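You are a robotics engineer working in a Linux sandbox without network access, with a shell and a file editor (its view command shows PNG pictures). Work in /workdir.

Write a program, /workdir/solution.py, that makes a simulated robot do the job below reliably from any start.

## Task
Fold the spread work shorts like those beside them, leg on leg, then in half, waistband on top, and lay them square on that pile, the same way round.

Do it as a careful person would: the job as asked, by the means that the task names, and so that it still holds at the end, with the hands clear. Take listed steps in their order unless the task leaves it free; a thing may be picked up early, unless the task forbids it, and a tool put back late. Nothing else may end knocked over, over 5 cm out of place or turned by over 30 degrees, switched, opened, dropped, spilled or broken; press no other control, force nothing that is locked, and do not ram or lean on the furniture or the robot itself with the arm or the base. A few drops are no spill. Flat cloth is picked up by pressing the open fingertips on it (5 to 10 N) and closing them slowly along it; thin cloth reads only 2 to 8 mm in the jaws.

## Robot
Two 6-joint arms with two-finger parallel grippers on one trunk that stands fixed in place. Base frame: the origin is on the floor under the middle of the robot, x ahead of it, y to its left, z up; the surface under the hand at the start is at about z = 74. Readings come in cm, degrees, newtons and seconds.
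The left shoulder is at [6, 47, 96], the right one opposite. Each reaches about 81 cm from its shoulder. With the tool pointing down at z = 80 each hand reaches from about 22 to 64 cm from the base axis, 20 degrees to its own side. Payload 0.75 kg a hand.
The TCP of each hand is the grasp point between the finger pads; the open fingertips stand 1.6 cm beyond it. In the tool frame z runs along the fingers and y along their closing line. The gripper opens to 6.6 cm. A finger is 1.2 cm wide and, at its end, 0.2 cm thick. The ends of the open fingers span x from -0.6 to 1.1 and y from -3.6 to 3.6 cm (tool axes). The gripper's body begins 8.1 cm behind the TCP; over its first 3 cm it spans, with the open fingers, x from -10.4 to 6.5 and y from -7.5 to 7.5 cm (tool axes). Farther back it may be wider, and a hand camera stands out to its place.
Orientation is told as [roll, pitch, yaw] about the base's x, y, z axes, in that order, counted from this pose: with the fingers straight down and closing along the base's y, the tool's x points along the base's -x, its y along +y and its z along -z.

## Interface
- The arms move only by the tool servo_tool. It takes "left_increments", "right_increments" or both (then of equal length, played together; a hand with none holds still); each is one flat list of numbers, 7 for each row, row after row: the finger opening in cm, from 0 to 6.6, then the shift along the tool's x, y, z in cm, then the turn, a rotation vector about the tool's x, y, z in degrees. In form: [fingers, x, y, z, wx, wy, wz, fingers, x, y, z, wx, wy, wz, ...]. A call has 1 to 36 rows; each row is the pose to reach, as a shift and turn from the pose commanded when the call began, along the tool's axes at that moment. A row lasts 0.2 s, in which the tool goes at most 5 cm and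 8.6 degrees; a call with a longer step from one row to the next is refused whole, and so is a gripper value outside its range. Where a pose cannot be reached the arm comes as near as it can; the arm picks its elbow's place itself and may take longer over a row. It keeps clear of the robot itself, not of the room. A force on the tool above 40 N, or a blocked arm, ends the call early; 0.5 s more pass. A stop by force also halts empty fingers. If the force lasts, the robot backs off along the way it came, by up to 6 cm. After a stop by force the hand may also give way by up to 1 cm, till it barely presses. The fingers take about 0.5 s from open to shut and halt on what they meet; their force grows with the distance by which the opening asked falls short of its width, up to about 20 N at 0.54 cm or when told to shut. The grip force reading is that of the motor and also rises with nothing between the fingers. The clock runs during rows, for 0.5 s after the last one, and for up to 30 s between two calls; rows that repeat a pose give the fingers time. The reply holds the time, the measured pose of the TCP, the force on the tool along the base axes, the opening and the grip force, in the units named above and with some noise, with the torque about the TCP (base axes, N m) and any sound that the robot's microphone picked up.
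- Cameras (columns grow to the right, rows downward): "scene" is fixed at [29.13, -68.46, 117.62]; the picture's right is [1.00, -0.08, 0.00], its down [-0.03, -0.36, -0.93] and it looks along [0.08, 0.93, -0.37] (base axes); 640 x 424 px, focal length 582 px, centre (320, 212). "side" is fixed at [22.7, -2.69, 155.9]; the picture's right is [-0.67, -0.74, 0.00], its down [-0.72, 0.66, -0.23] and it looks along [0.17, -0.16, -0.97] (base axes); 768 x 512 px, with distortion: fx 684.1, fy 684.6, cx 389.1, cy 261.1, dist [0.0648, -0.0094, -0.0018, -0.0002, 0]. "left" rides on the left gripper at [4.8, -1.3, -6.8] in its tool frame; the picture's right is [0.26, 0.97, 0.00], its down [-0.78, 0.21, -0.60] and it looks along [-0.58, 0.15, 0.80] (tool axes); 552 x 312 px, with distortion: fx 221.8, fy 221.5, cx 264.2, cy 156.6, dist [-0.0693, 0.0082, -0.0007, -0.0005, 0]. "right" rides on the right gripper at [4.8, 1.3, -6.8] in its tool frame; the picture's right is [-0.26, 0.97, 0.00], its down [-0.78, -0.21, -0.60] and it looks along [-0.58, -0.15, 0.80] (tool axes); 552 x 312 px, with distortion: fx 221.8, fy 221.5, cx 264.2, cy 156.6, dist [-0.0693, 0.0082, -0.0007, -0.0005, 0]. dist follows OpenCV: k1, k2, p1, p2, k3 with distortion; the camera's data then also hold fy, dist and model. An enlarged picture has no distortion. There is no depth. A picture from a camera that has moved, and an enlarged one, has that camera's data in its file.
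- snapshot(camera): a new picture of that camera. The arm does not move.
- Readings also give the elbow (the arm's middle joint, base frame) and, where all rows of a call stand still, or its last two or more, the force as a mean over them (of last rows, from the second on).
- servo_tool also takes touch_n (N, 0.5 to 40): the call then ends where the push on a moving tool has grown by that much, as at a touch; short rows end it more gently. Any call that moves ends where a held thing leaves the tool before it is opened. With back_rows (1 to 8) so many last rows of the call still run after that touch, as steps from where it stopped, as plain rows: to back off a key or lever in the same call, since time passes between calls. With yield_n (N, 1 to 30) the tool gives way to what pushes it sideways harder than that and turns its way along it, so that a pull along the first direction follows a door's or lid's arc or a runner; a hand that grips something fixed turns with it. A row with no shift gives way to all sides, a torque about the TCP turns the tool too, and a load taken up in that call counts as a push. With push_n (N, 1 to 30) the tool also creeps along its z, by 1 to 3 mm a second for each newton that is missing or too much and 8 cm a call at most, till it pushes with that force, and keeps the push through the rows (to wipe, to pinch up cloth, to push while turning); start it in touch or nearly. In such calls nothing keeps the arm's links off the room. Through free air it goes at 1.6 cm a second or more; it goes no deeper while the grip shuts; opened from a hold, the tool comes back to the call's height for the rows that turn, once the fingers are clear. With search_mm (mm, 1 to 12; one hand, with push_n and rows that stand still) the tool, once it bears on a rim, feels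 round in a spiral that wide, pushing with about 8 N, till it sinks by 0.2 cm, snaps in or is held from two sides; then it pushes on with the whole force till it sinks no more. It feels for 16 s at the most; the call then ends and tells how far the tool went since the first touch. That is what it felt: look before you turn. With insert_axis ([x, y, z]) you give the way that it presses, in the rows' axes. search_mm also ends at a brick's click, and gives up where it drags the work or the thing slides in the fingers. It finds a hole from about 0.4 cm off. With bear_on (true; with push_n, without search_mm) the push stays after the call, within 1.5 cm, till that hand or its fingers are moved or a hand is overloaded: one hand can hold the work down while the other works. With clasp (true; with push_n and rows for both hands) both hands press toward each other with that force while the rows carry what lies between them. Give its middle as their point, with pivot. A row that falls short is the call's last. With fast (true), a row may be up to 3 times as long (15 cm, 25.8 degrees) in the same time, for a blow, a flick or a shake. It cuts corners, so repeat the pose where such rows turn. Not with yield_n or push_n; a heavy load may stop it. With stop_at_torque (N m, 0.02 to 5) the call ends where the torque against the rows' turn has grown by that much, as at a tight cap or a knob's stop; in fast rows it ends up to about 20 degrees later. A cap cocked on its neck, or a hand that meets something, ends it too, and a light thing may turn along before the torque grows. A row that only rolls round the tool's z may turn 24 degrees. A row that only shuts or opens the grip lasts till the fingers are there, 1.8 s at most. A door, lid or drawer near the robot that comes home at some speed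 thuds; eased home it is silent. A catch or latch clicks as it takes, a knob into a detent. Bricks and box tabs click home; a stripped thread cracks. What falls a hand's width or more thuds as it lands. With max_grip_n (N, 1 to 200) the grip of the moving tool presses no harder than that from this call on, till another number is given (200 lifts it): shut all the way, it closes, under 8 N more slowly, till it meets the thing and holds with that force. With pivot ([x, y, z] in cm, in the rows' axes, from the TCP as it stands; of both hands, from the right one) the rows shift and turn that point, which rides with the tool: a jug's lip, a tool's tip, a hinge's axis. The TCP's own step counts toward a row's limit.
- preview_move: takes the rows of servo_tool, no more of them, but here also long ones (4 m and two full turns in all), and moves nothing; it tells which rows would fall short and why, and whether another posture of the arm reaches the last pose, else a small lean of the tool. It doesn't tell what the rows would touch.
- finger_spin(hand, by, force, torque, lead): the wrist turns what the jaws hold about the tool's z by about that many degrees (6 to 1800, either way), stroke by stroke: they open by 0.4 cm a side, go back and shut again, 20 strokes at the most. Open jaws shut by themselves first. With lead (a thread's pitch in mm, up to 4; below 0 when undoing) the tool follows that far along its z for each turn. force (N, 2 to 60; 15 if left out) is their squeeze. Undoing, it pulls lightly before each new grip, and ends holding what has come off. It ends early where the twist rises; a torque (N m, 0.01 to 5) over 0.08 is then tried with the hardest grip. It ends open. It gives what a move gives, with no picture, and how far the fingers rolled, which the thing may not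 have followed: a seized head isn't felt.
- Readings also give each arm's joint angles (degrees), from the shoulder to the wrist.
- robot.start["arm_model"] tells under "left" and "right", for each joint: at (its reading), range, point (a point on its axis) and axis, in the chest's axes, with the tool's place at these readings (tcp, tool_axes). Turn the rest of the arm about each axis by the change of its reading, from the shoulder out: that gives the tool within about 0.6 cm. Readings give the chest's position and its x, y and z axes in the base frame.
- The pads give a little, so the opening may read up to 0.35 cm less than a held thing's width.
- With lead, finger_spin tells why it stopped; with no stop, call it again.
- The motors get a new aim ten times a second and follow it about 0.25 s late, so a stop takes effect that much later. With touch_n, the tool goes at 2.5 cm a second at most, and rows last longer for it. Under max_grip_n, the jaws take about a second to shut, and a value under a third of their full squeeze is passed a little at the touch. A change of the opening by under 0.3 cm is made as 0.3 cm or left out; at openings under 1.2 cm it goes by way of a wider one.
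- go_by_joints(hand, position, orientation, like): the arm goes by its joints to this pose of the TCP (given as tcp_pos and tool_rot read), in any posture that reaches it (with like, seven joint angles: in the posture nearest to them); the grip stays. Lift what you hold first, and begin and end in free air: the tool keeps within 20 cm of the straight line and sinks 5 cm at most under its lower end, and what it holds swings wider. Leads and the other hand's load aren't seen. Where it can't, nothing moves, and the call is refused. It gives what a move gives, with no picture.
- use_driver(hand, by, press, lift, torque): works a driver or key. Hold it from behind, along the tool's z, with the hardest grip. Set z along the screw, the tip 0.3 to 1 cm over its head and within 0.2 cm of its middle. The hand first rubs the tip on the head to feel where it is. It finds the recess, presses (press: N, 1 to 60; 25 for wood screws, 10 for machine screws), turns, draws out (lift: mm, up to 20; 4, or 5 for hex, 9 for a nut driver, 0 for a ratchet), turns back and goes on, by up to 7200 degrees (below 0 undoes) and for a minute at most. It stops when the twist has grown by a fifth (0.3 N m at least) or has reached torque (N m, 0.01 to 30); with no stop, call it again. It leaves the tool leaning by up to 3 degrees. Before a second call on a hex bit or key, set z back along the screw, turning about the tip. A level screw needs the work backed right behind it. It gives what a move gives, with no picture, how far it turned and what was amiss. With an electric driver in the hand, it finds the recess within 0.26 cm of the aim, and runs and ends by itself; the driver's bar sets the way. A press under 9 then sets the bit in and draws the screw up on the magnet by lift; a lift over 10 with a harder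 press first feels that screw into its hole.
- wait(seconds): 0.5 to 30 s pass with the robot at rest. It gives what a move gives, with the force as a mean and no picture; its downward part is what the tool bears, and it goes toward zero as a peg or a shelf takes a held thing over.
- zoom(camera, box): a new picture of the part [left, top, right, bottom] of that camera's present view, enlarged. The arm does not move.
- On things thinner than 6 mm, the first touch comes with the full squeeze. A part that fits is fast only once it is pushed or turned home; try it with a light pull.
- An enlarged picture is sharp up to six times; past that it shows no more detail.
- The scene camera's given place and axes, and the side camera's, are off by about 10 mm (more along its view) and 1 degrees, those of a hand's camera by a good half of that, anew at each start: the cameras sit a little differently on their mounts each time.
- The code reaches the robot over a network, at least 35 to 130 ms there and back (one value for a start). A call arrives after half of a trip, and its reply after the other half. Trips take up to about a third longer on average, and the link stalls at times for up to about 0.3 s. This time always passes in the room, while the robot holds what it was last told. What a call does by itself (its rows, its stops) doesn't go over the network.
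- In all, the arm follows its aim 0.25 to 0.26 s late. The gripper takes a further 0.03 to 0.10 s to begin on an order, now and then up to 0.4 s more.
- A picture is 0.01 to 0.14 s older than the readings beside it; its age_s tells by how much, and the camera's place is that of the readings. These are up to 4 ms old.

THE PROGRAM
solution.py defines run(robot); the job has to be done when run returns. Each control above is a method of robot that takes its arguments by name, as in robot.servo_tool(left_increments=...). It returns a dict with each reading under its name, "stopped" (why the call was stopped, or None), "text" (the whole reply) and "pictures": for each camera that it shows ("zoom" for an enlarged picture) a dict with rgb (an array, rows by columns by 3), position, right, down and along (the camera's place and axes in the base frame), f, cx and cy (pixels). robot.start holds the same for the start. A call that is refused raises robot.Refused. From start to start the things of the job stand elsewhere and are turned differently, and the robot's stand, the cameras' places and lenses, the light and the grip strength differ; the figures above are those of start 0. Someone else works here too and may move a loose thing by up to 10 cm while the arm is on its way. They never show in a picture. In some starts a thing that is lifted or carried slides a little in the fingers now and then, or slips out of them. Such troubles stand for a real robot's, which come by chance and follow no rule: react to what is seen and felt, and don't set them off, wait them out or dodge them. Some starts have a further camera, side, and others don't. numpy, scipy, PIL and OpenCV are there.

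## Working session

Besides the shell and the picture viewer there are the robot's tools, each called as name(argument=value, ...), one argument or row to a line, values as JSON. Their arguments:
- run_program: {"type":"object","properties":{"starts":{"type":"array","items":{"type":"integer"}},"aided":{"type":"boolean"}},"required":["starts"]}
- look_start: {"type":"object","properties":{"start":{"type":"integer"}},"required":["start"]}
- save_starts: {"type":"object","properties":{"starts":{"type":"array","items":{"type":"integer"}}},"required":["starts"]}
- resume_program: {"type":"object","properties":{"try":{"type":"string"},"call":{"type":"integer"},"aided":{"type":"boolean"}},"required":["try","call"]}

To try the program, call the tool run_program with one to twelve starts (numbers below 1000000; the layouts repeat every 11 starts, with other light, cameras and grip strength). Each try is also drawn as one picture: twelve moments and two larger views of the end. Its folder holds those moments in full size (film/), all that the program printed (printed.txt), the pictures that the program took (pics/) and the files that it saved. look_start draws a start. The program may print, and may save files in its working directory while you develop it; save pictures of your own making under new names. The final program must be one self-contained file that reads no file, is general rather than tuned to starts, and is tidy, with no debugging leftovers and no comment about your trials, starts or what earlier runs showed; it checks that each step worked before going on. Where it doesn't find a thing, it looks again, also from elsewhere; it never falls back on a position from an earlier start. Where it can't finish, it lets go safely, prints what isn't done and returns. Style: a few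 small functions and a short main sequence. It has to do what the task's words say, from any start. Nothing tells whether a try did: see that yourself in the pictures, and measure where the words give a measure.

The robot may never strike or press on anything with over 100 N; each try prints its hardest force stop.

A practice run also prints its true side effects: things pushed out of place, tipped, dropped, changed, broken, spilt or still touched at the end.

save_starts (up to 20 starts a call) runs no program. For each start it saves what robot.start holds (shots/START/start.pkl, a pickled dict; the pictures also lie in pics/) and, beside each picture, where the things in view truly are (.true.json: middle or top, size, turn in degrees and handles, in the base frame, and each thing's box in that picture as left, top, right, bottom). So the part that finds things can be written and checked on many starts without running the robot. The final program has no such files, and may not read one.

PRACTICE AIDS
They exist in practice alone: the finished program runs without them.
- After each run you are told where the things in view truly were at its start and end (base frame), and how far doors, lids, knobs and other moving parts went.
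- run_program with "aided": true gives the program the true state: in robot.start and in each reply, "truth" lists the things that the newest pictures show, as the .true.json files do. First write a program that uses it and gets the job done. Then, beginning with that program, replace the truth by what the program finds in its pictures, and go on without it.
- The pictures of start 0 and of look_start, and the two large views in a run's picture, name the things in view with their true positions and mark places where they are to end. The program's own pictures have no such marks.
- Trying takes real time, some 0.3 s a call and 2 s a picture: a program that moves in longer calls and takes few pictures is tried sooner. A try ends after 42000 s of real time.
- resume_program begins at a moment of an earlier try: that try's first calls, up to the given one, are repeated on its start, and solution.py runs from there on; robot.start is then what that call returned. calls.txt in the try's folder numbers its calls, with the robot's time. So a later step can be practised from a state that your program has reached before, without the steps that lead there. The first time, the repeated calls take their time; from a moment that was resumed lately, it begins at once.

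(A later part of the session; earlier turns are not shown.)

View /workdir/view/m0.png

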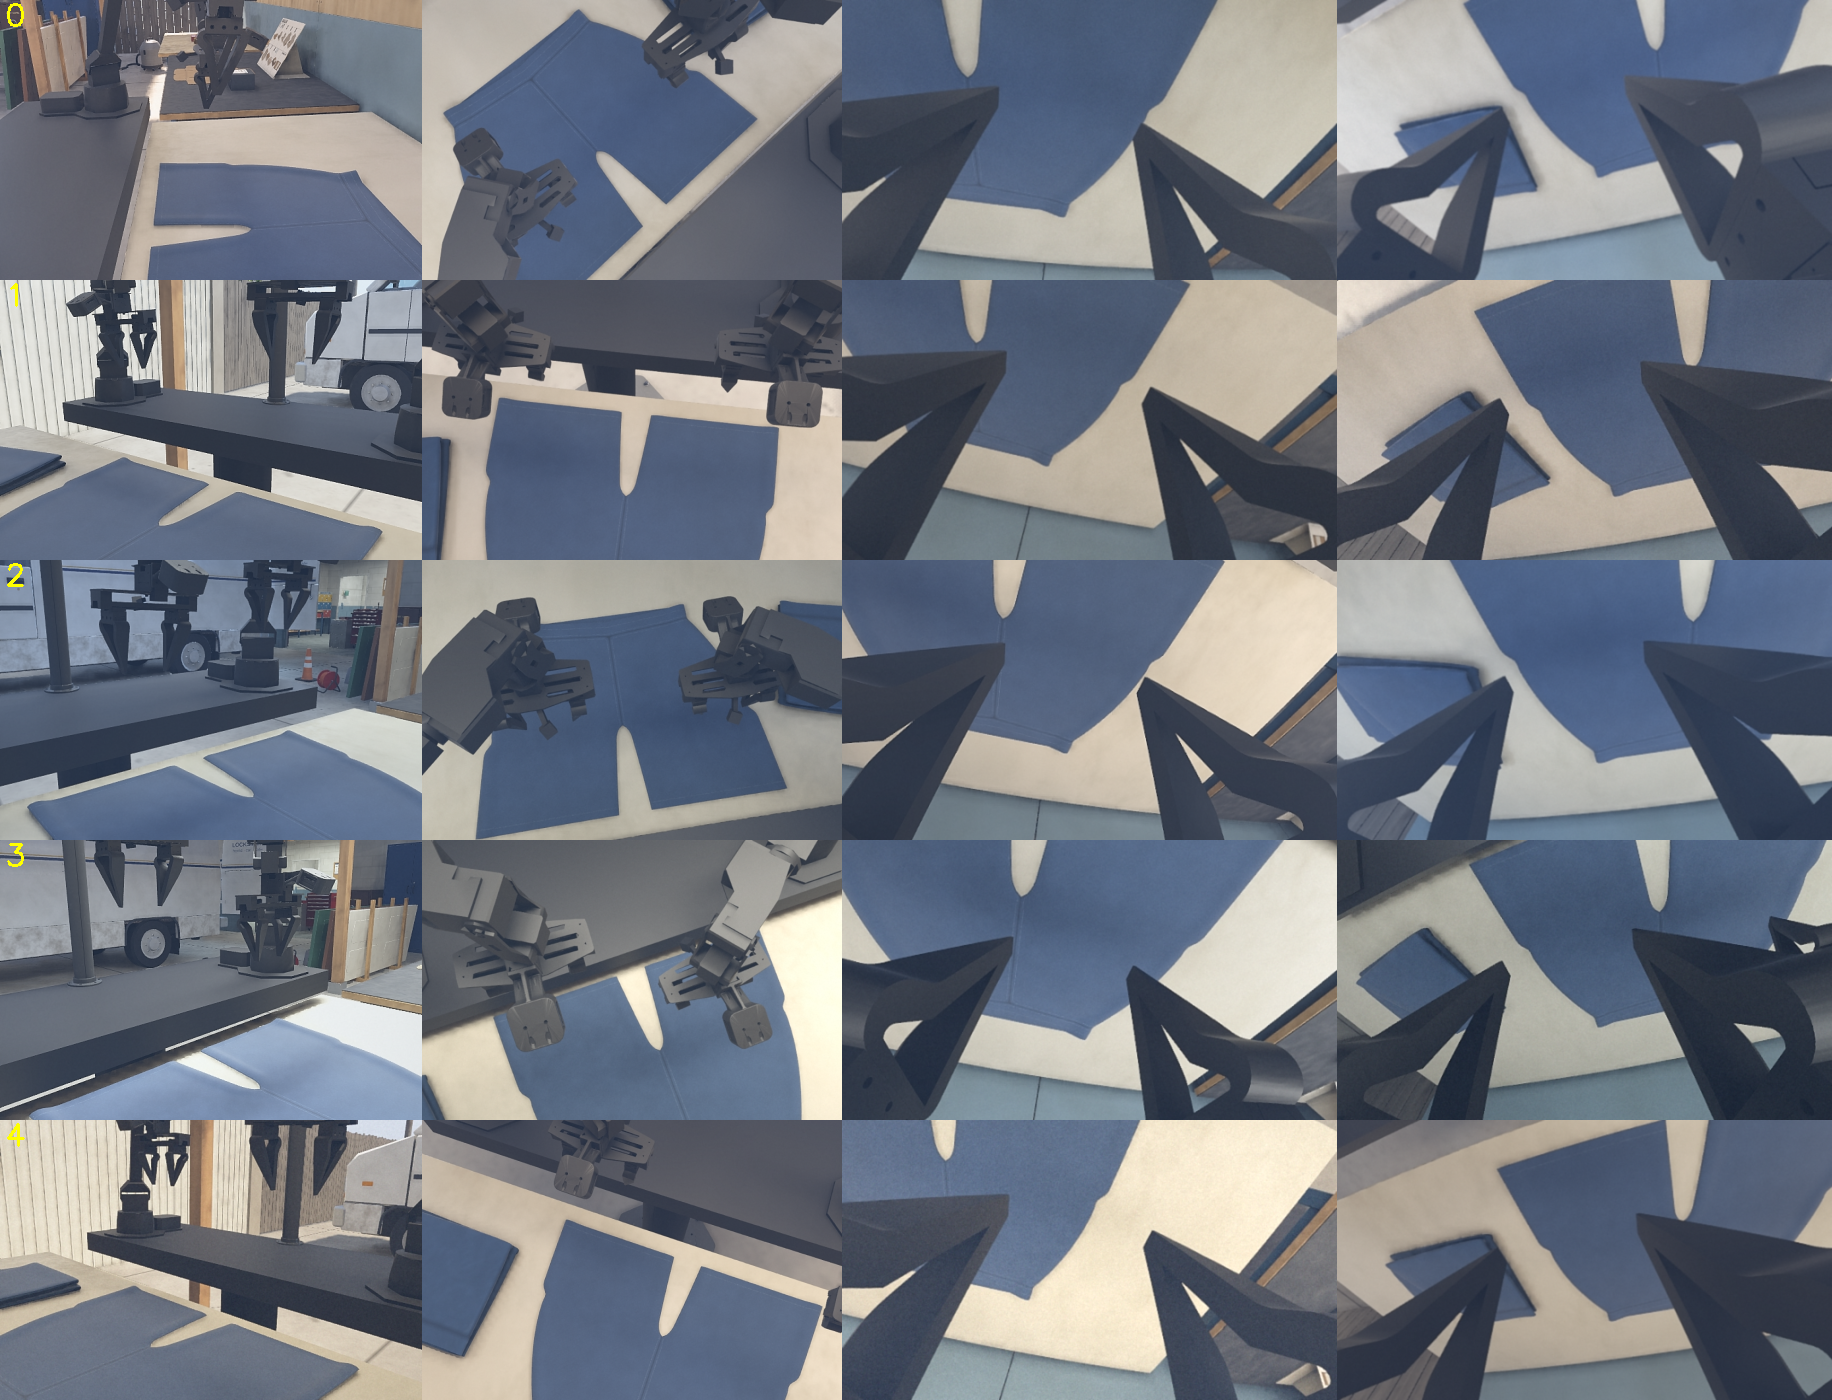

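View /workdir/view/m1.png

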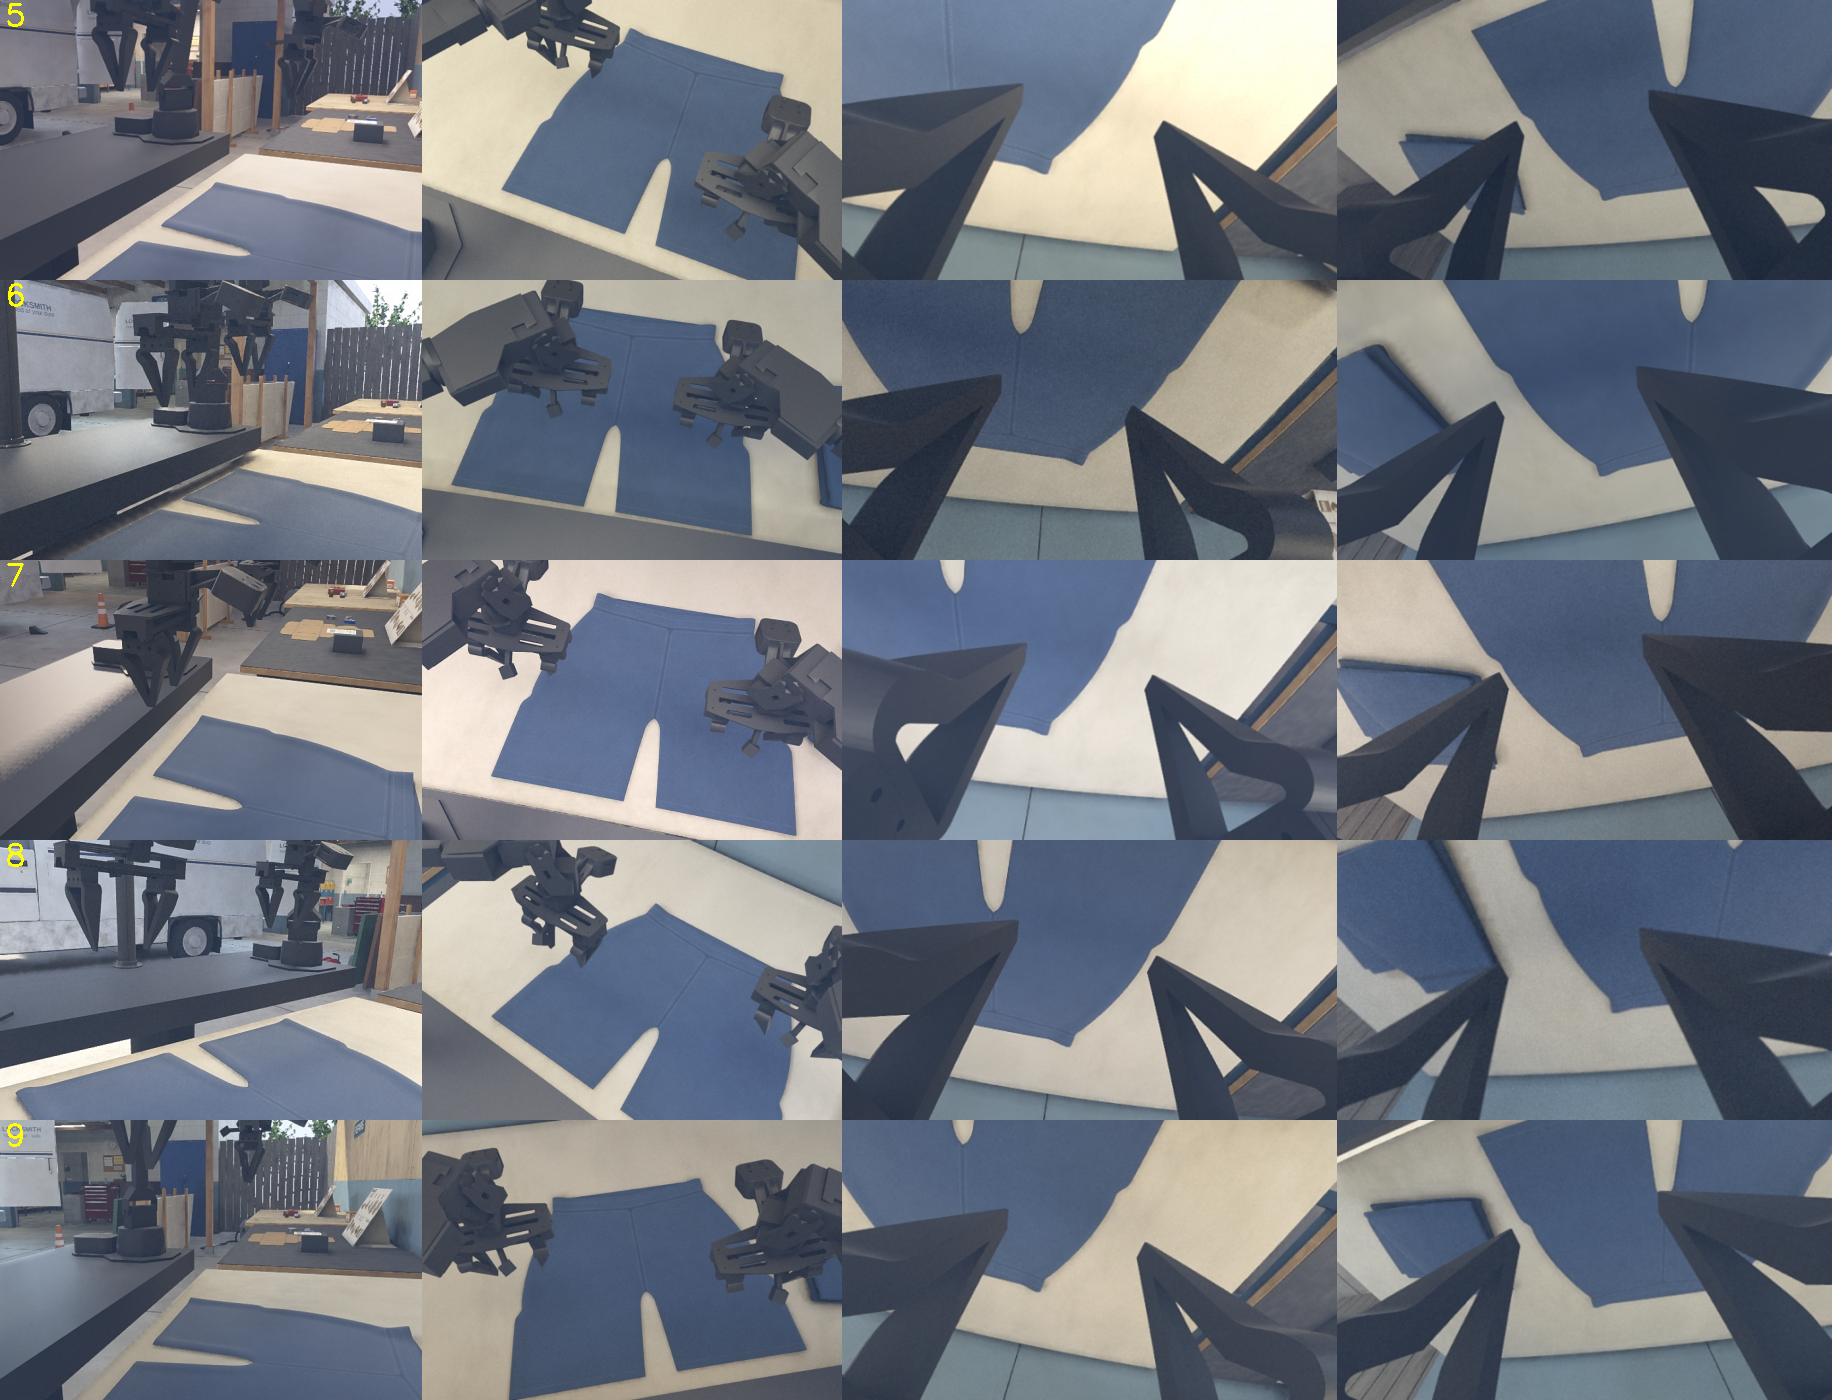

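View /workdir/view/m2.png

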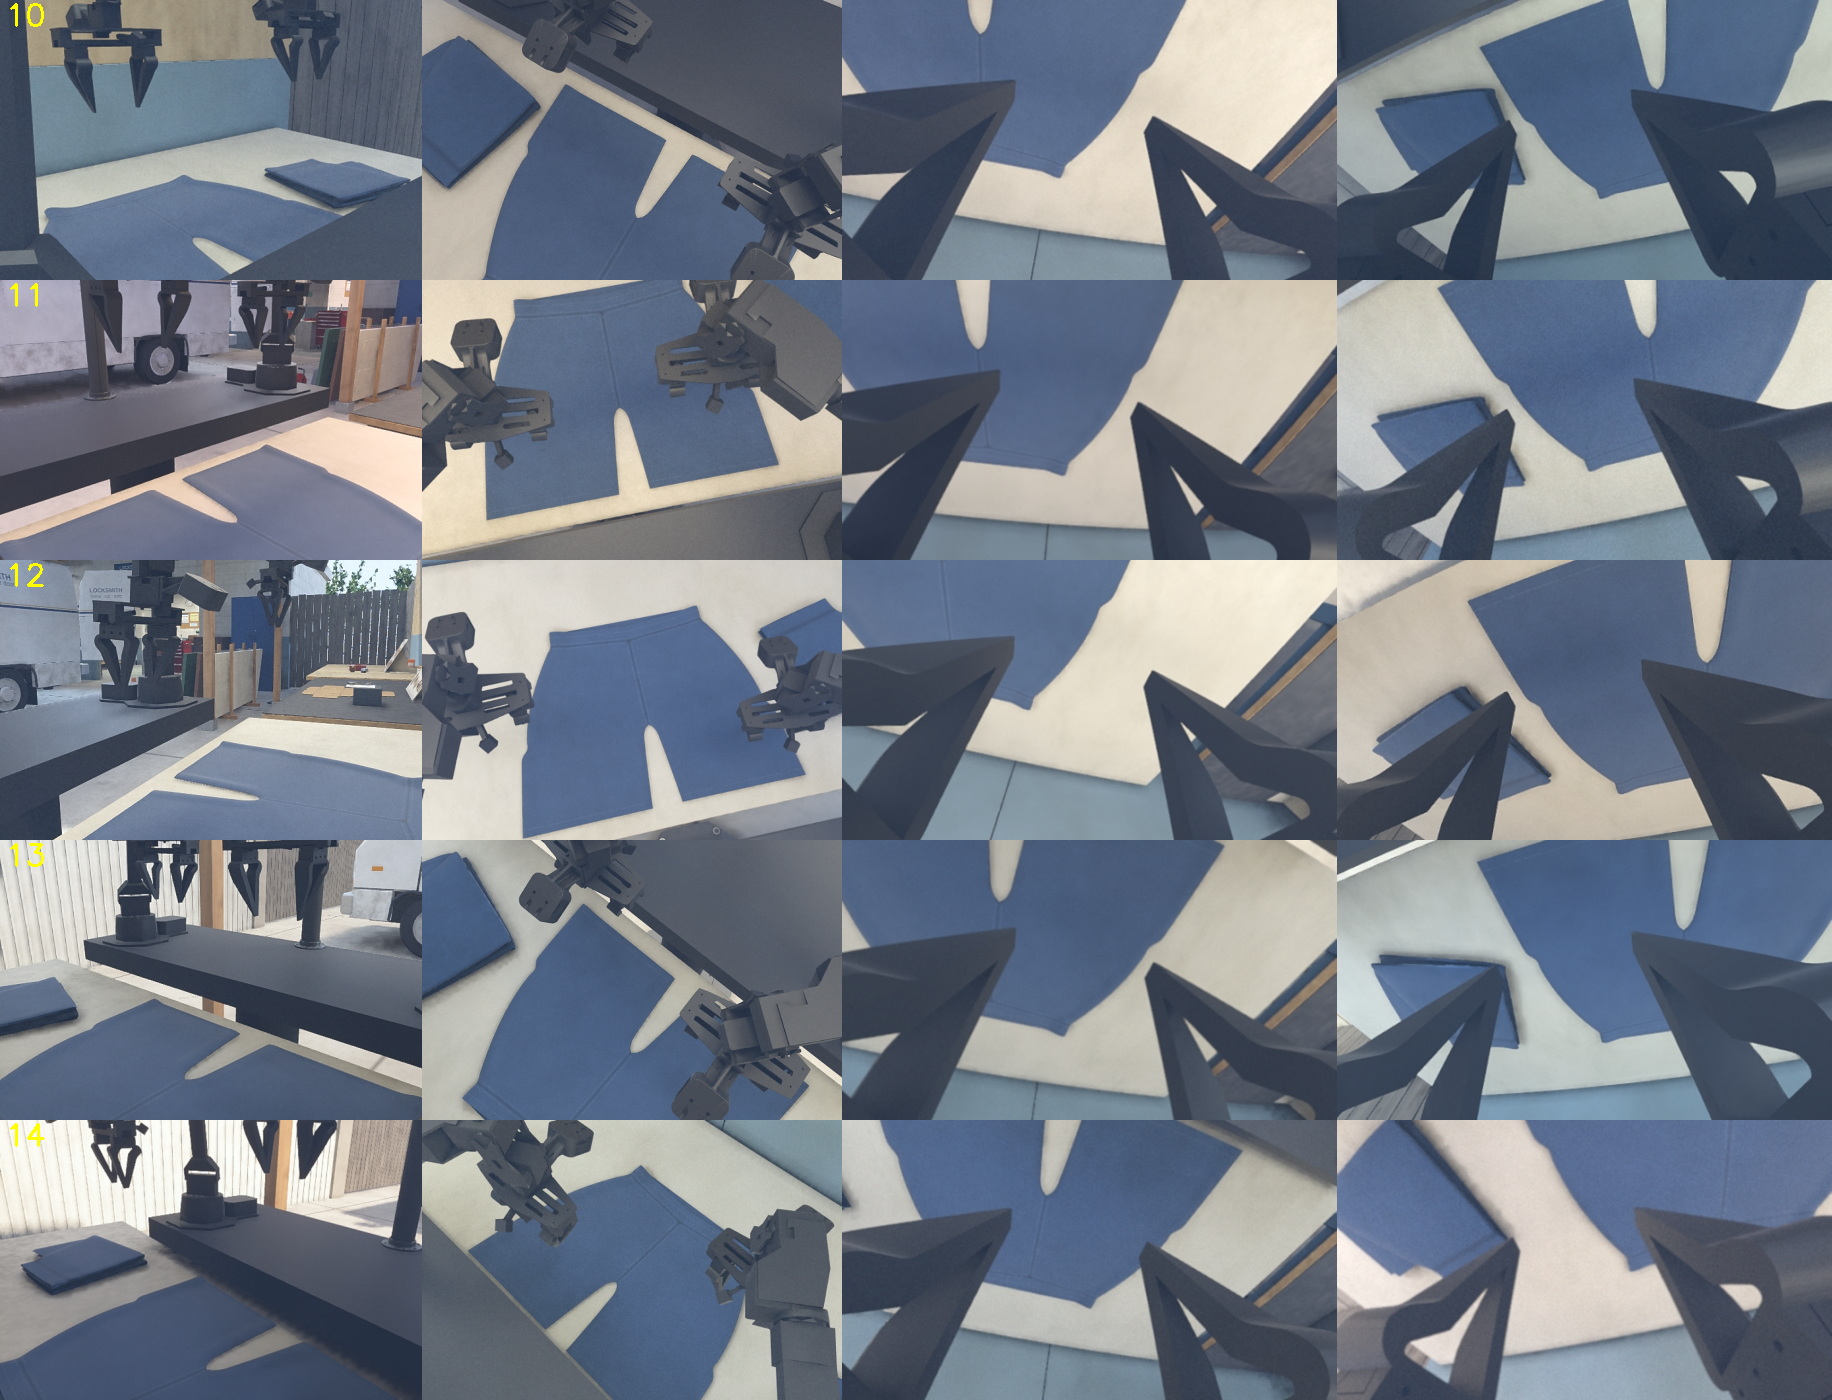

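look_start(
  start=14,
)

```text
t: 0.0
left_tcp_pos: [28.09, 7.09, 106.55]
left_tool_rot: [1.2, 0.6, -0.2]
left_ft_force: [0.8, 1.0, -0.1]
left_ft_torque: [-0.07, 0.0, 0.02]
left_finger_gap: 6.6
left_gripper_force: 0.2
left_joint angles: [61.0, 21.3, 0.0, 59.6, 0.0, 100.4, 60.8]
left_elbow: [13.99, 32.6, 121.81]
right_tcp_pos: [40.48, -22.95, 102.18]
right_tool_rot: [-0.7, 1.0, 0.2]
right_ft_force: [-0.5, 1.3, -0.2]
right_ft_torque: [-0.03, -0.02, -0.02]
right_finger_gap: 6.6
right_gripper_force: 0.0
right_joint angles: [34.9, 12.9, 0.0, 80.4, 0.0, 87.9, 34.7]
right_elbow: [16.3, -39.8, 123.89]
chest position: [-0.01, -0.02, 96.01]
chest axes: [[1.0, 0.0, 0.0], [0.0, 1.0, 0.0], [0.0, 0.0, 1.0]]
pictures: runs/002_start14/pics/000_scene.png, runs/002_start14/pics/000_right.png, runs/002_start14/pics/000_left.png, runs/002_start14/pics/000_side.png
```

look_start(
  start=10,
)

```text
t: 0.0
left_tcp_pos: [38.16, 24.09, 103.83]
left_tool_rot: [0.7, 1.0, -0.1]
left_ft_force: [-0.1, 0.4, 0.6]
left_ft_torque: [0.04, 0.0, 0.04]
left_finger_gap: 6.6
left_gripper_force: 0.0
left_joint angles: [35.4, 7.7, 0.0, 84.5, 0.1, 89.0, 35.3]
left_elbow: [14.1, 41.31, 124.9]
right_tcp_pos: [28.01, -7.07, 106.84]
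right_tool_rot: [-1.2, 0.6, 0.3]
right_ft_force: [-0.1, 0.5, -0.5]
right_ft_torque: [0.06, 0.0, 0.05]
right_finger_gap: 6.6
right_gripper_force: 0.1
right_joint angles: [61.2, 21.4, 0.0, 59.0, 0.0, 101.0, 60.8]
right_elbow: [13.91, -32.63, 121.8]
chest position: [-0.0, -0.0, 95.99]
chest axes: [[1.0, 0.0, 0.0], [0.0, 1.0, 0.0], [0.0, 0.0, 1.0]]
pictures: runs/003_start10/pics/000_scene.png, runs/003_start10/pics/000_right.png, runs/003_start10/pics/000_left.png, runs/003_start10/pics/000_side.png
```

View /workdir/runs/002_start14/pics/000_scene.png

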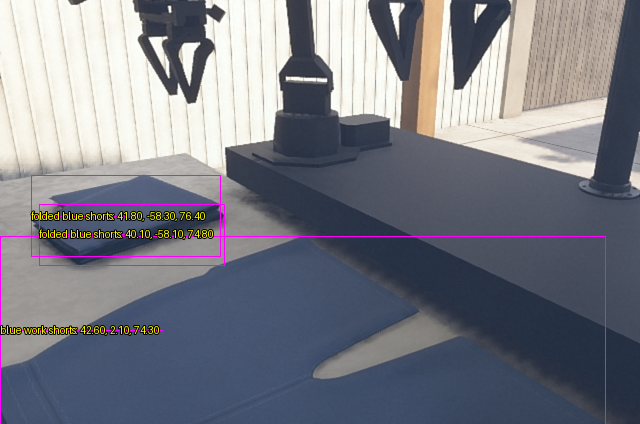

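View /workdir/runs/003_start10/pics/000_scene.png

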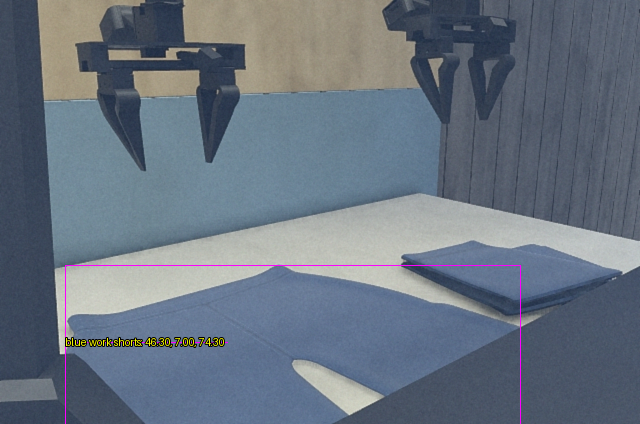

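View /workdir/runs/003_start10/pics/000_side.png

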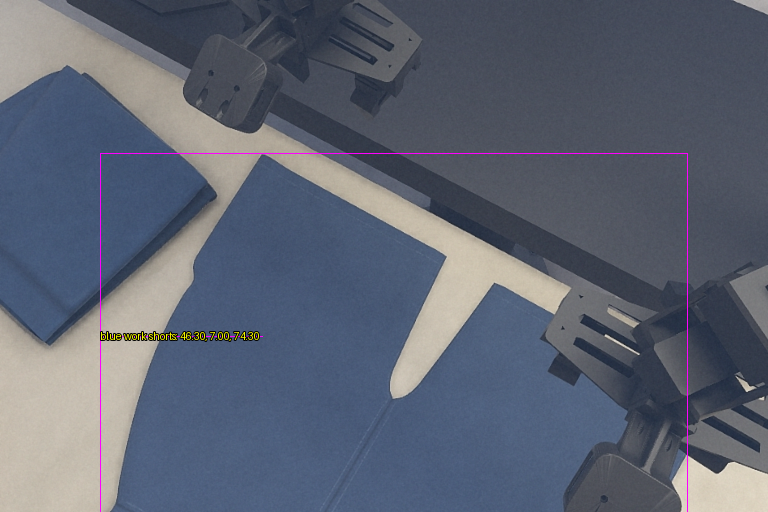

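```bash
cd /workdir; mkdir -p dev; cat > dev/lib0.py <<'E'
import numpy as np, cv2, pickle, time
from scipy.spatial.transform import Rotation as Rot, Slerp
np.set_printoptions(precision=2, suppress=True, linewidth=160)
DOWN = np.diag([-1., 1., -1.])
HANDS = ('left', 'right')
SHOULDER = {'left': np.array([6., 47., 96.]), 'right': np.array([6., -47., 96.])}

def rpy(r): return Rot.from_euler('xyz', r, degrees=True).as_matrix() @ DOWN
def to_rpy(R): return Rot.from_matrix(R @ DOWN).as_euler('xyz', degrees=True)
def rotv(v): return Rot.from_rotvec(v, degrees=True).as_matrix()
def tool(hand, p, yaw=0., lean=0.):
    """tool turned by yaw, then leaning outward from its shoulder"""
    d = np.asarray(p[:2]) - SHOULDER[hand][:2]; d = d / np.linalg.norm(d)
    return rotv(np.array([d[1], -d[0], 0]) * lean) @ rotv([0, 0, yaw]) @ DOWN

class Bot:
    def __init__(s, robot, cmd=None):
        s.r = robot; s.last = robot.start; s.log = []; s.shots = []
        s.cmd = {h: (s.pos(h), s.rot(h)) for h in HANDS}
        if s.last['t'] == 0: s.cmd = {h: (s.pos(h) + [0, 0, .5], DOWN.copy()) for h in HANDS}
        s.grip = {h: 6.6 if s.last[h + '_finger_gap'] > 1.5 else 0. for h in HANDS}
    def pos(s, h): return np.array(s.last[h + '_tcp_pos'], float)
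    def rot(s, h): return rpy(s.last[h + '_tool_rot'])
    def show(s, tag, hands=HANDS):
        l = s.last
        for h in hands:
            print(f"[{tag}] t={l['t']:.1f} {h} p={s.pos(h)} cmd-p={s.cmd[h][0]-s.pos(h)} rot={np.array(l[h+'_tool_rot'])} dR={Rot.from_matrix(s.cmd[h][1]@s.rot(h).T).as_rotvec(degrees=True)} F={np.array(l[h+'_ft_force'])} gap={l[h+'_finger_gap']} gf={l[h+'_gripper_force']} stop={l['stopped']}")
    def play(s, paths, **kw):
        """paths: hand -> list of (p, R, grip)"""
        n = max(len(v) for v in paths.values())
        paths = {h: v + [v[-1]] * (n - len(v)) for h, v in paths.items()}
        for a in range(0, n, 36):
            args = {}
            for h, v in paths.items():
                p0, R0 = s.cmd[h]; flat = []
                for p, R, g in v[a:a + 36]:
                    flat += [float(g), *(R0.T @ (p - p0)), *Rot.from_matrix(R0.T @ R).as_rotvec(degrees=True)]
                args[h + '_increments'] = [float(x) for x in flat]
            s.last = s.r.servo_tool(**args, **kw)
            for h, v in paths.items():
                p, R, g = v[a:a + 36][-1]; s.cmd[h] = (np.array(p, float), R); s.grip[h] = g
            if s.last['stopped']:
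                print('STOP', s.last['stopped'])
                for h in paths: s.cmd[h] = (s.pos(h), s.rot(h))
                break
        return s.last
    def line(s, h, p, R=None, g=None, n=None, step=4., turn=7.5, start=None):
        p0, R0 = start or s.cmd[h]; R = R0 if R is None else R; g = s.grip[h] if g is None else g
        p = np.asarray(p, float); w = Rot.from_matrix(R @ R0.T).as_rotvec(degrees=True)
        n = n or int(max(1, np.ceil(np.linalg.norm(p - p0) / step), np.ceil(np.linalg.norm(w) / turn)))
        return [(p0 + (p - p0) * k / n, rotv(w * k / n) @ R0, g) for k in range(1, n + 1)]
    def go(s, h, p, R=None, g=None, step=4., **kw):
        return s.play({h: s.line(h, p, R, g, step=step)}, **kw)
    def snap(s, cam, tag=''):
        r = s.r.snapshot(camera=cam); pic = r['pictures'][cam]
        s.shots.append(dict(tag=tag, cam=cam, pic=pic, state={k: v for k, v in s.last.items() if k != 'pictures'}, truth=r.get('truth')))
        return pic
    def zoom(s, cam, box, tag=''):
        r = s.r.zoom(camera=cam, box=box); pic = r['pictures']['zoom']
        s.shots.append(dict(tag=tag, cam=cam + '_zoom', pic=pic, state={k: v for k, v in s.last.items() if k != 'pictures'}, truth=r.get('truth')))
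        return pic
    def dump(s): pickle.dump(s.shots, open('shots.pkl', 'wb'))
E
cat > dev/e1.py <<'E'
def run(robot):
    b = Bot(robot); b.show('start')
    print(robot.start.get('truth'))
    b.go('left', [35, 35, 115], DOWN); b.show('l'); print(b.last['text']); print(b.last['pictures'].keys())
    b.snap('left')
    b.go('right', [35, -20, 115], DOWN); b.show('r', ['right'])
    b.snap('right')
    for p, yaw, lean in (([40,-48,110],0,0),([42,-48,105],0,-20),([45,-48,95],0,-20),([45,-48,100],60,0),([45,-48,100],120,0), ([55,-48,105],150,20)):
        b.go('right', p, tool('right', p, yaw, lean)); b.show('r', ['right']); print(b.last['right_joint angles'])
        b.snap('right')
    z = b.zoom('right', [0, 0, 552, 312]); print({k: (v if k != 'rgb' else v.shape) for k, v in z.items()})
    z = b.zoom('right', [150, 0, 400, 150]); print({k: (v if k != 'rgb' else v.shape) for k, v in z.items()})
    b.go('right', [40,-48,105], DOWN, g=0); b.snap('right')
    b.snap('side'); b.snap('scene')
    print(b.shots[3]['truth'])
    b.dump()
E
cat dev/lib0.py dev/e1.py > solution.py
```

```text
(no output)
```

run_program(
  starts=[10],
  aided=true,
)

```text
start 10: the program ran to its end; ended at 20 s after 22 calls; force stops 0; side effects: none; picture: runs/004_start10/film.png
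truly, at the start (base frame, cm): blue work shorts middle [46.3, 7.0, 74.3], its own corners (two of the hem, then the upper outer ends) [[22.5, 38.7, 74.7], [22.5, -24.7, 74.6], [70.5, -12.8, 74.7], [70.4, 26.5, 75.1]], the middle of its top edge [70.5, 7.0, 74.2], 100% lying open
truly, at the end (base frame, cm): blue work shorts middle [46.3, 7.0, 74.3], its own corners (two of the hem, then the upper outer ends) [[22.5, 38.7, 74.7], [22.5, -24.7, 74.6], [70.5, -12.8, 74.7], [70.4, 26.5, 75.1]], the middle of its top edge [70.5, 7.0, 74.2], 100% lying open; folded blue shorts middle [40.9, -44.2, 76.4], turned -99.0 degrees; folded blue shorts middle [39.3, -43.2, 74.8], turned -101.0 degrees
.99]
chest axes: [[1.0, 0.0, 0.0], [0.0, 1.0, 0.0], [0.0, 0.0, 1.0]]
dict_keys([])
[r] t=3.0 right p=[ 35.16 -19.62 113.79] cmd-p=[-0.16 -0.38  1.21] rot=[-1.7  1.7  0. ] dR=[ 1.7  -1.7  -0.03] F=[-1.2  0.3 -5.2] gap=6.6 gf=0.1 stop=None
[r] t=5.2 right p=[ 40.15 -47.86 110.31] cmd-p=[-0.15 -0.14 -0.31] rot=[0.  0.4 0. ] dR=[ 0.  -0.4  0. ] F=[0.4 1.  3.2] gap=6.6 gf=0.1 stop=None
[-1.5, -2.6, 0.0, 84.9, 0.0, 98.2, -1.5]
[r] t=6.7 right p=[ 41.99 -48.03 104.84] cmd-p=[0.01 0.03 0.16] rot=[ 0.6 21.   0.3] dR=[-0.02 -1.01 -0.19] F=[-11.4   1.   -5.2] gap=6.6 gf=0.1 stop=None
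[-1.6, 14.3, 0.0, 76.0, -0.1, 110.8, -1.8]
[r] t=7.9 right p=[ 45.13 -48.12  95.28] cmd-p=[-0.13  0.12 -0.28] rot=[ 0.6 20.4  0.3] dR=[-0.06 -0.41 -0.18] F=[ 1.6 -0.5  2.7] gap=6.6 gf=0.1 stop=None
[-1.6, 22.7, 0.0, 81.6, -0.1, 96.2, -1.8]
[r] t=10.3 right p=[ 45.28 -47.79  99.37] cmd-p=[-0.28 -0.21  0.63] rot=[ 1.4  1.  60.3] dR=[ 0.17 -1.71 -0.29] F=[9.8 0.3 0.1] gap=6.6 gf=0.0 stop=None
[-1.0, 8.6, 0.0, 91.8, -0.3, 81.4, -61.3]
[r] t=12.8 right p=[ 45.1  -47.82  99.46] cmd-p=[-0.1  -0.18  0.54] rot=[  1.5  -0.8 120.1] dR=[ 0.06 -1.7  -0.11] F=[ 1.  -0.2 -1.6] gap=6.6 gf=0.1 stop=None
[-1.2, 8.2, 0.0, 92.2, -0.1, 81.3, -121.3]
[r] t=14.4 right p=[ 54.8  -47.91 104.36] cmd-p=[ 0.2  -0.09  0.64] rot=[ -9.1  16.  148.5] dR=[-0.05 -1.65  0.22] F=[-11.4   0.3  -5.1] gap=6.6 gf=0.0 stop=None
[-1.0, 13.0, 0.0, 78.1, -0.1, 70.5, -150.8]
{'position': array([ 56.04, -51.36, 112.03]), 'right': array([-0.67, -0.71, -0.22]), 'down': array([-0.73,  0.57,  0.38]), 'along': array([-0.15,  0.41, -0.9 ]), 'f': 193.3, 'cx': 261.5, 'cy': 157.1, 'age_s': 0.038, 'rgb': (315, 552, 3)}
{'position': array([ 56.04, -51.36, 112.03]), 'right': array([-0.67, -0.71, -0.22]), 'down': array([-0.73,  0.57,  0.38]), 'along': array([-0.15,  0.41, -0.9 ]), 'f': 435.7, 'cx': 252.0, 'cy': 327.4, 'age_s': 0.031, 'rgb': (315, 552, 3)}
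[{'name': 'blue work shorts', 'centre': [46.3, 7.0, 74.3], 'corners': [[22.5, -24.7, 74.6], [70.5, -12.8, 74.7], [70.4, 26.5, 75.1], [22.5, 38.7, 74.7]], 'top_z': 75.8, 'own_corners': [[22.5, 38.7, 74.7], [22.5, -24.7, 74.6], [70.5, -12.8, 74.7], [70.4, 26.5, 75.1]], 'lies_open': 1.0, 'neck': [70.5, 7.0, 74.2]}, {'name': 'folded blue shorts', 'centre': [40.9, -44.2, 76.4], 'size': [31.7, 27.8, 1.6], 'yaw': -99.0, 'tilt': 0, 'foot_top_z': [75.6, 77.2]}, {'name': 'folded blue shorts', 'centre': [39.3, -43.2, 74.8], 'size': [31.7, 27.8, 1.6], 'yaw': -101.0, 'tilt': 0, 'foot_top_z': [73.7, 75.8]}]
```

```bash
cd /workdir; ls -R runs/004_start10 | head -70; head -30 runs/004_start10/printed.txt | cut -c1-250; cat runs/004_start10/calls.txt | cut -c1-200 | head -8
cat > dev/sheet.py <<'E'
import sys, pickle, cv2, numpy as np, glob
def sheet(ims, name, cols=3, w=552):
    ims=[cv2.resize(i,(w,int(i.shape[0]*w/i.shape[1])),interpolation=cv2.INTER_AREA) for i in ims]
    rows=[]
    for a in range(0,len(ims),cols):
        r=ims[a:a+cols]; h=max(i.shape[0] for i in r)
        r=[np.pad(i,((0,h-i.shape[0]),(0,0),(0,0))) for i in r]+[np.zeros((h,w,3),np.uint8)]*(cols-len(r))
        rows.append(np.hstack(r))
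    cv2.imwrite(name,np.vstack(rows)[:,:,::-1])
if __name__=='__main__':
    d=glob.glob(f'/workdir/runs/{sys.argv[1]}*')[0]
    S=pickle.load(open(glob.glob(d+'/**/shots.pkl',recursive=True)[0],'rb'))
    sel=eval(sys.argv[2]) if len(sys.argv)>2 and sys.argv[2]!='all' else range(len(S))
    ims=[]
    for i in sel:
        im=S[i]['pic']['rgb'].copy(); cv2.putText(im,f"{i} {S[i]['cam']} {S[i]['tag']}",(4,18),0,.6,(255,0,0),2); ims.append(im)
    sheet(ims,'/workdir/view/s.png',int(sys.argv[3]) if len(sys.argv)>3 else 3,int(sys.argv[4]) if len(sys.argv)>4 else 552)
E
python3 dev/sheet.py 004 "range(12)"
```

```text
runs/004_start10:
calls.txt
film
film.png
pics
printed.txt
shots.pkl
solution.py

runs/004_start10/film:
00_0s.png
01_0s.png
02_5s.png
03_5s.png
04_10s.png
05_10s.png
06_19s.png
07_19s.png
08_20s.png
09_20s.png
10_20s.png
11_20s.png

runs/004_start10/pics:
000_left.json
000_left.png
000_right.json
000_right.png
000_scene.json
000_scene.png
000_side.json
000_side.png
002_left.json
002_left.png
004_right.json
004_right.png
007_right.json
007_right.png
009_right.json
009_right.png
011_right.json
011_right.png
014_right.json
014_right.png
016_right.json
016_right.png
018_right.json
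018_right.png
019_zoom.json
019_zoom.png
020_zoom.json
020_zoom.png
023_right.json
023_right.png
024_side.json
024_side.png
025_scene.json
025_scene.png
[start] t=0.0 left p=[ 38.16  24.09 103.83] cmd-p=[0.  0.  0.5] rot=[ 0.7  1.  -0.1] dR=[-0.7  -1.    0.11] F=[-0.1  0.4  0.6] gap=6.6 gf=0.0 stop=None
[start] t=0.0 right p=[ 28.01  -7.07 106.84] cmd-p=[0.  0.  0.5] rot=[-1.2  0.6  0.3] dR=[ 1.2  -0.6  -0.31] F=[-0.1  0.5 -0.5] gap=6.6 gf=0.1 stop=None
[{'name': 'blue work shorts', 'centre': [46.3, 7.0, 74.3], 'corners': [[22.5, -24.7, 74.6], [70.5, -12.8, 74.7], [70.4, 26.5, 75.1], [22.5, 38.7, 74.7]], 'top_z': 75.8, 'own_corners': [[22.5, 38.7, 74.7], [22.5, -24.7, 74.6], [70.5, -12.8, 74.7], [70
[l] t=1.4 left p=[ 35.29  34.65 113.99] cmd-p=[-0.29  0.35  1.01] rot=[0.7 1.7 0. ] dR=[-0.7  -1.7   0.01] F=[-0.9 -1.6 -4.5] gap=6.6 gf=0.1 stop=None
[l] t=1.4 right p=[ 27.99  -7.04 106.84] cmd-p=[ 0.02 -0.03  0.5 ] rot=[-1.1  0.7  0.4] dR=[ 1.1  -0.7  -0.41] F=[0.9 2.8 0.7] gap=6.6 gf=0.1 stop=None
t: 1.4
left_tcp_pos: [35.29, 34.65, 113.99]
left_tool_rot: [0.7, 1.7, 0.0]
left_ft_force: [-0.9, -1.6, -4.5]
left_ft_torque: [0.04, -0.12, 0.1]
left_finger_gap: 6.6
left_gripper_force: 0.1
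left_joint angles: [22.9, -4.8, 0.0, 80.3, 0.1, 106.5, 22.8]
left_elbow: [9.09, 45.69, 126.39]
right_tcp_pos: [27.99, -7.04, 106.84]
right_tool_rot: [-1.1, 0.7, 0.4]
right_ft_force: [0.9, 2.8, 0.7]
right_ft_torque: [-0.09, -0.02, -0.02]
right_finger_gap: 6.6
right_gripper_force: 0.1
right_joint angles: [61.2, 21.3, 0.0, 59.0, 0.1, 101.0, 60.8]
right_elbow: [13.91, -32.63, 121.8]
left joints allow a turn about the tool's z of: [190.0, -150.0]
chest position: [-0.0, -0.0, 95.99]
chest axes: [[1.0, 0.0, 0.0], [0.0, 1.0, 0.0], [0.0, 0.0, 1.0]]
dict_keys([])
[r] t=3.0 right p=[ 35.16 -19.62 113.79] cmd-p=[-0.16 -0.38  1.21] rot=[-1.7  1.7  0. ] dR=[ 1.7  -1.7  -0.03] F=[-1.2  0.3 -5.2] gap=6.6 gf=0.1 stop=None
[r] t=5.2 right p=[ 40.15 -47.86 110.31] cmd-p=[-0.15 -0.14 -0.31] rot=[0.  0.4 0. ] dR=[ 0.  -0.4  0. ] F=[0.4 1.  3.2] gap=6.6 gf=0.1 stop=None
[-1.5, -2.6, 0.0, 84.9, 0.0, 98.2, -1.5]
[r] t=6.7 right p=[ 41.99 -48.03 104.84] cmd-p=[0.01 0.03 0.16] rot=[ 0.6 21.   0.3] dR=[-0.02 -1.01 -0.19] F=[-11.4   1.   -5.2] gap=6.6 gf=0.1 stop=None
1 1.4 s servo_tool
2 1.4 s snapshot
3 3.0 s servo_tool
4 3.1 s snapshot
5 5.2 s servo_tool
6 5.3 s snapshot
7 6.7 s servo_tool
8 6.7 s snapshot
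```

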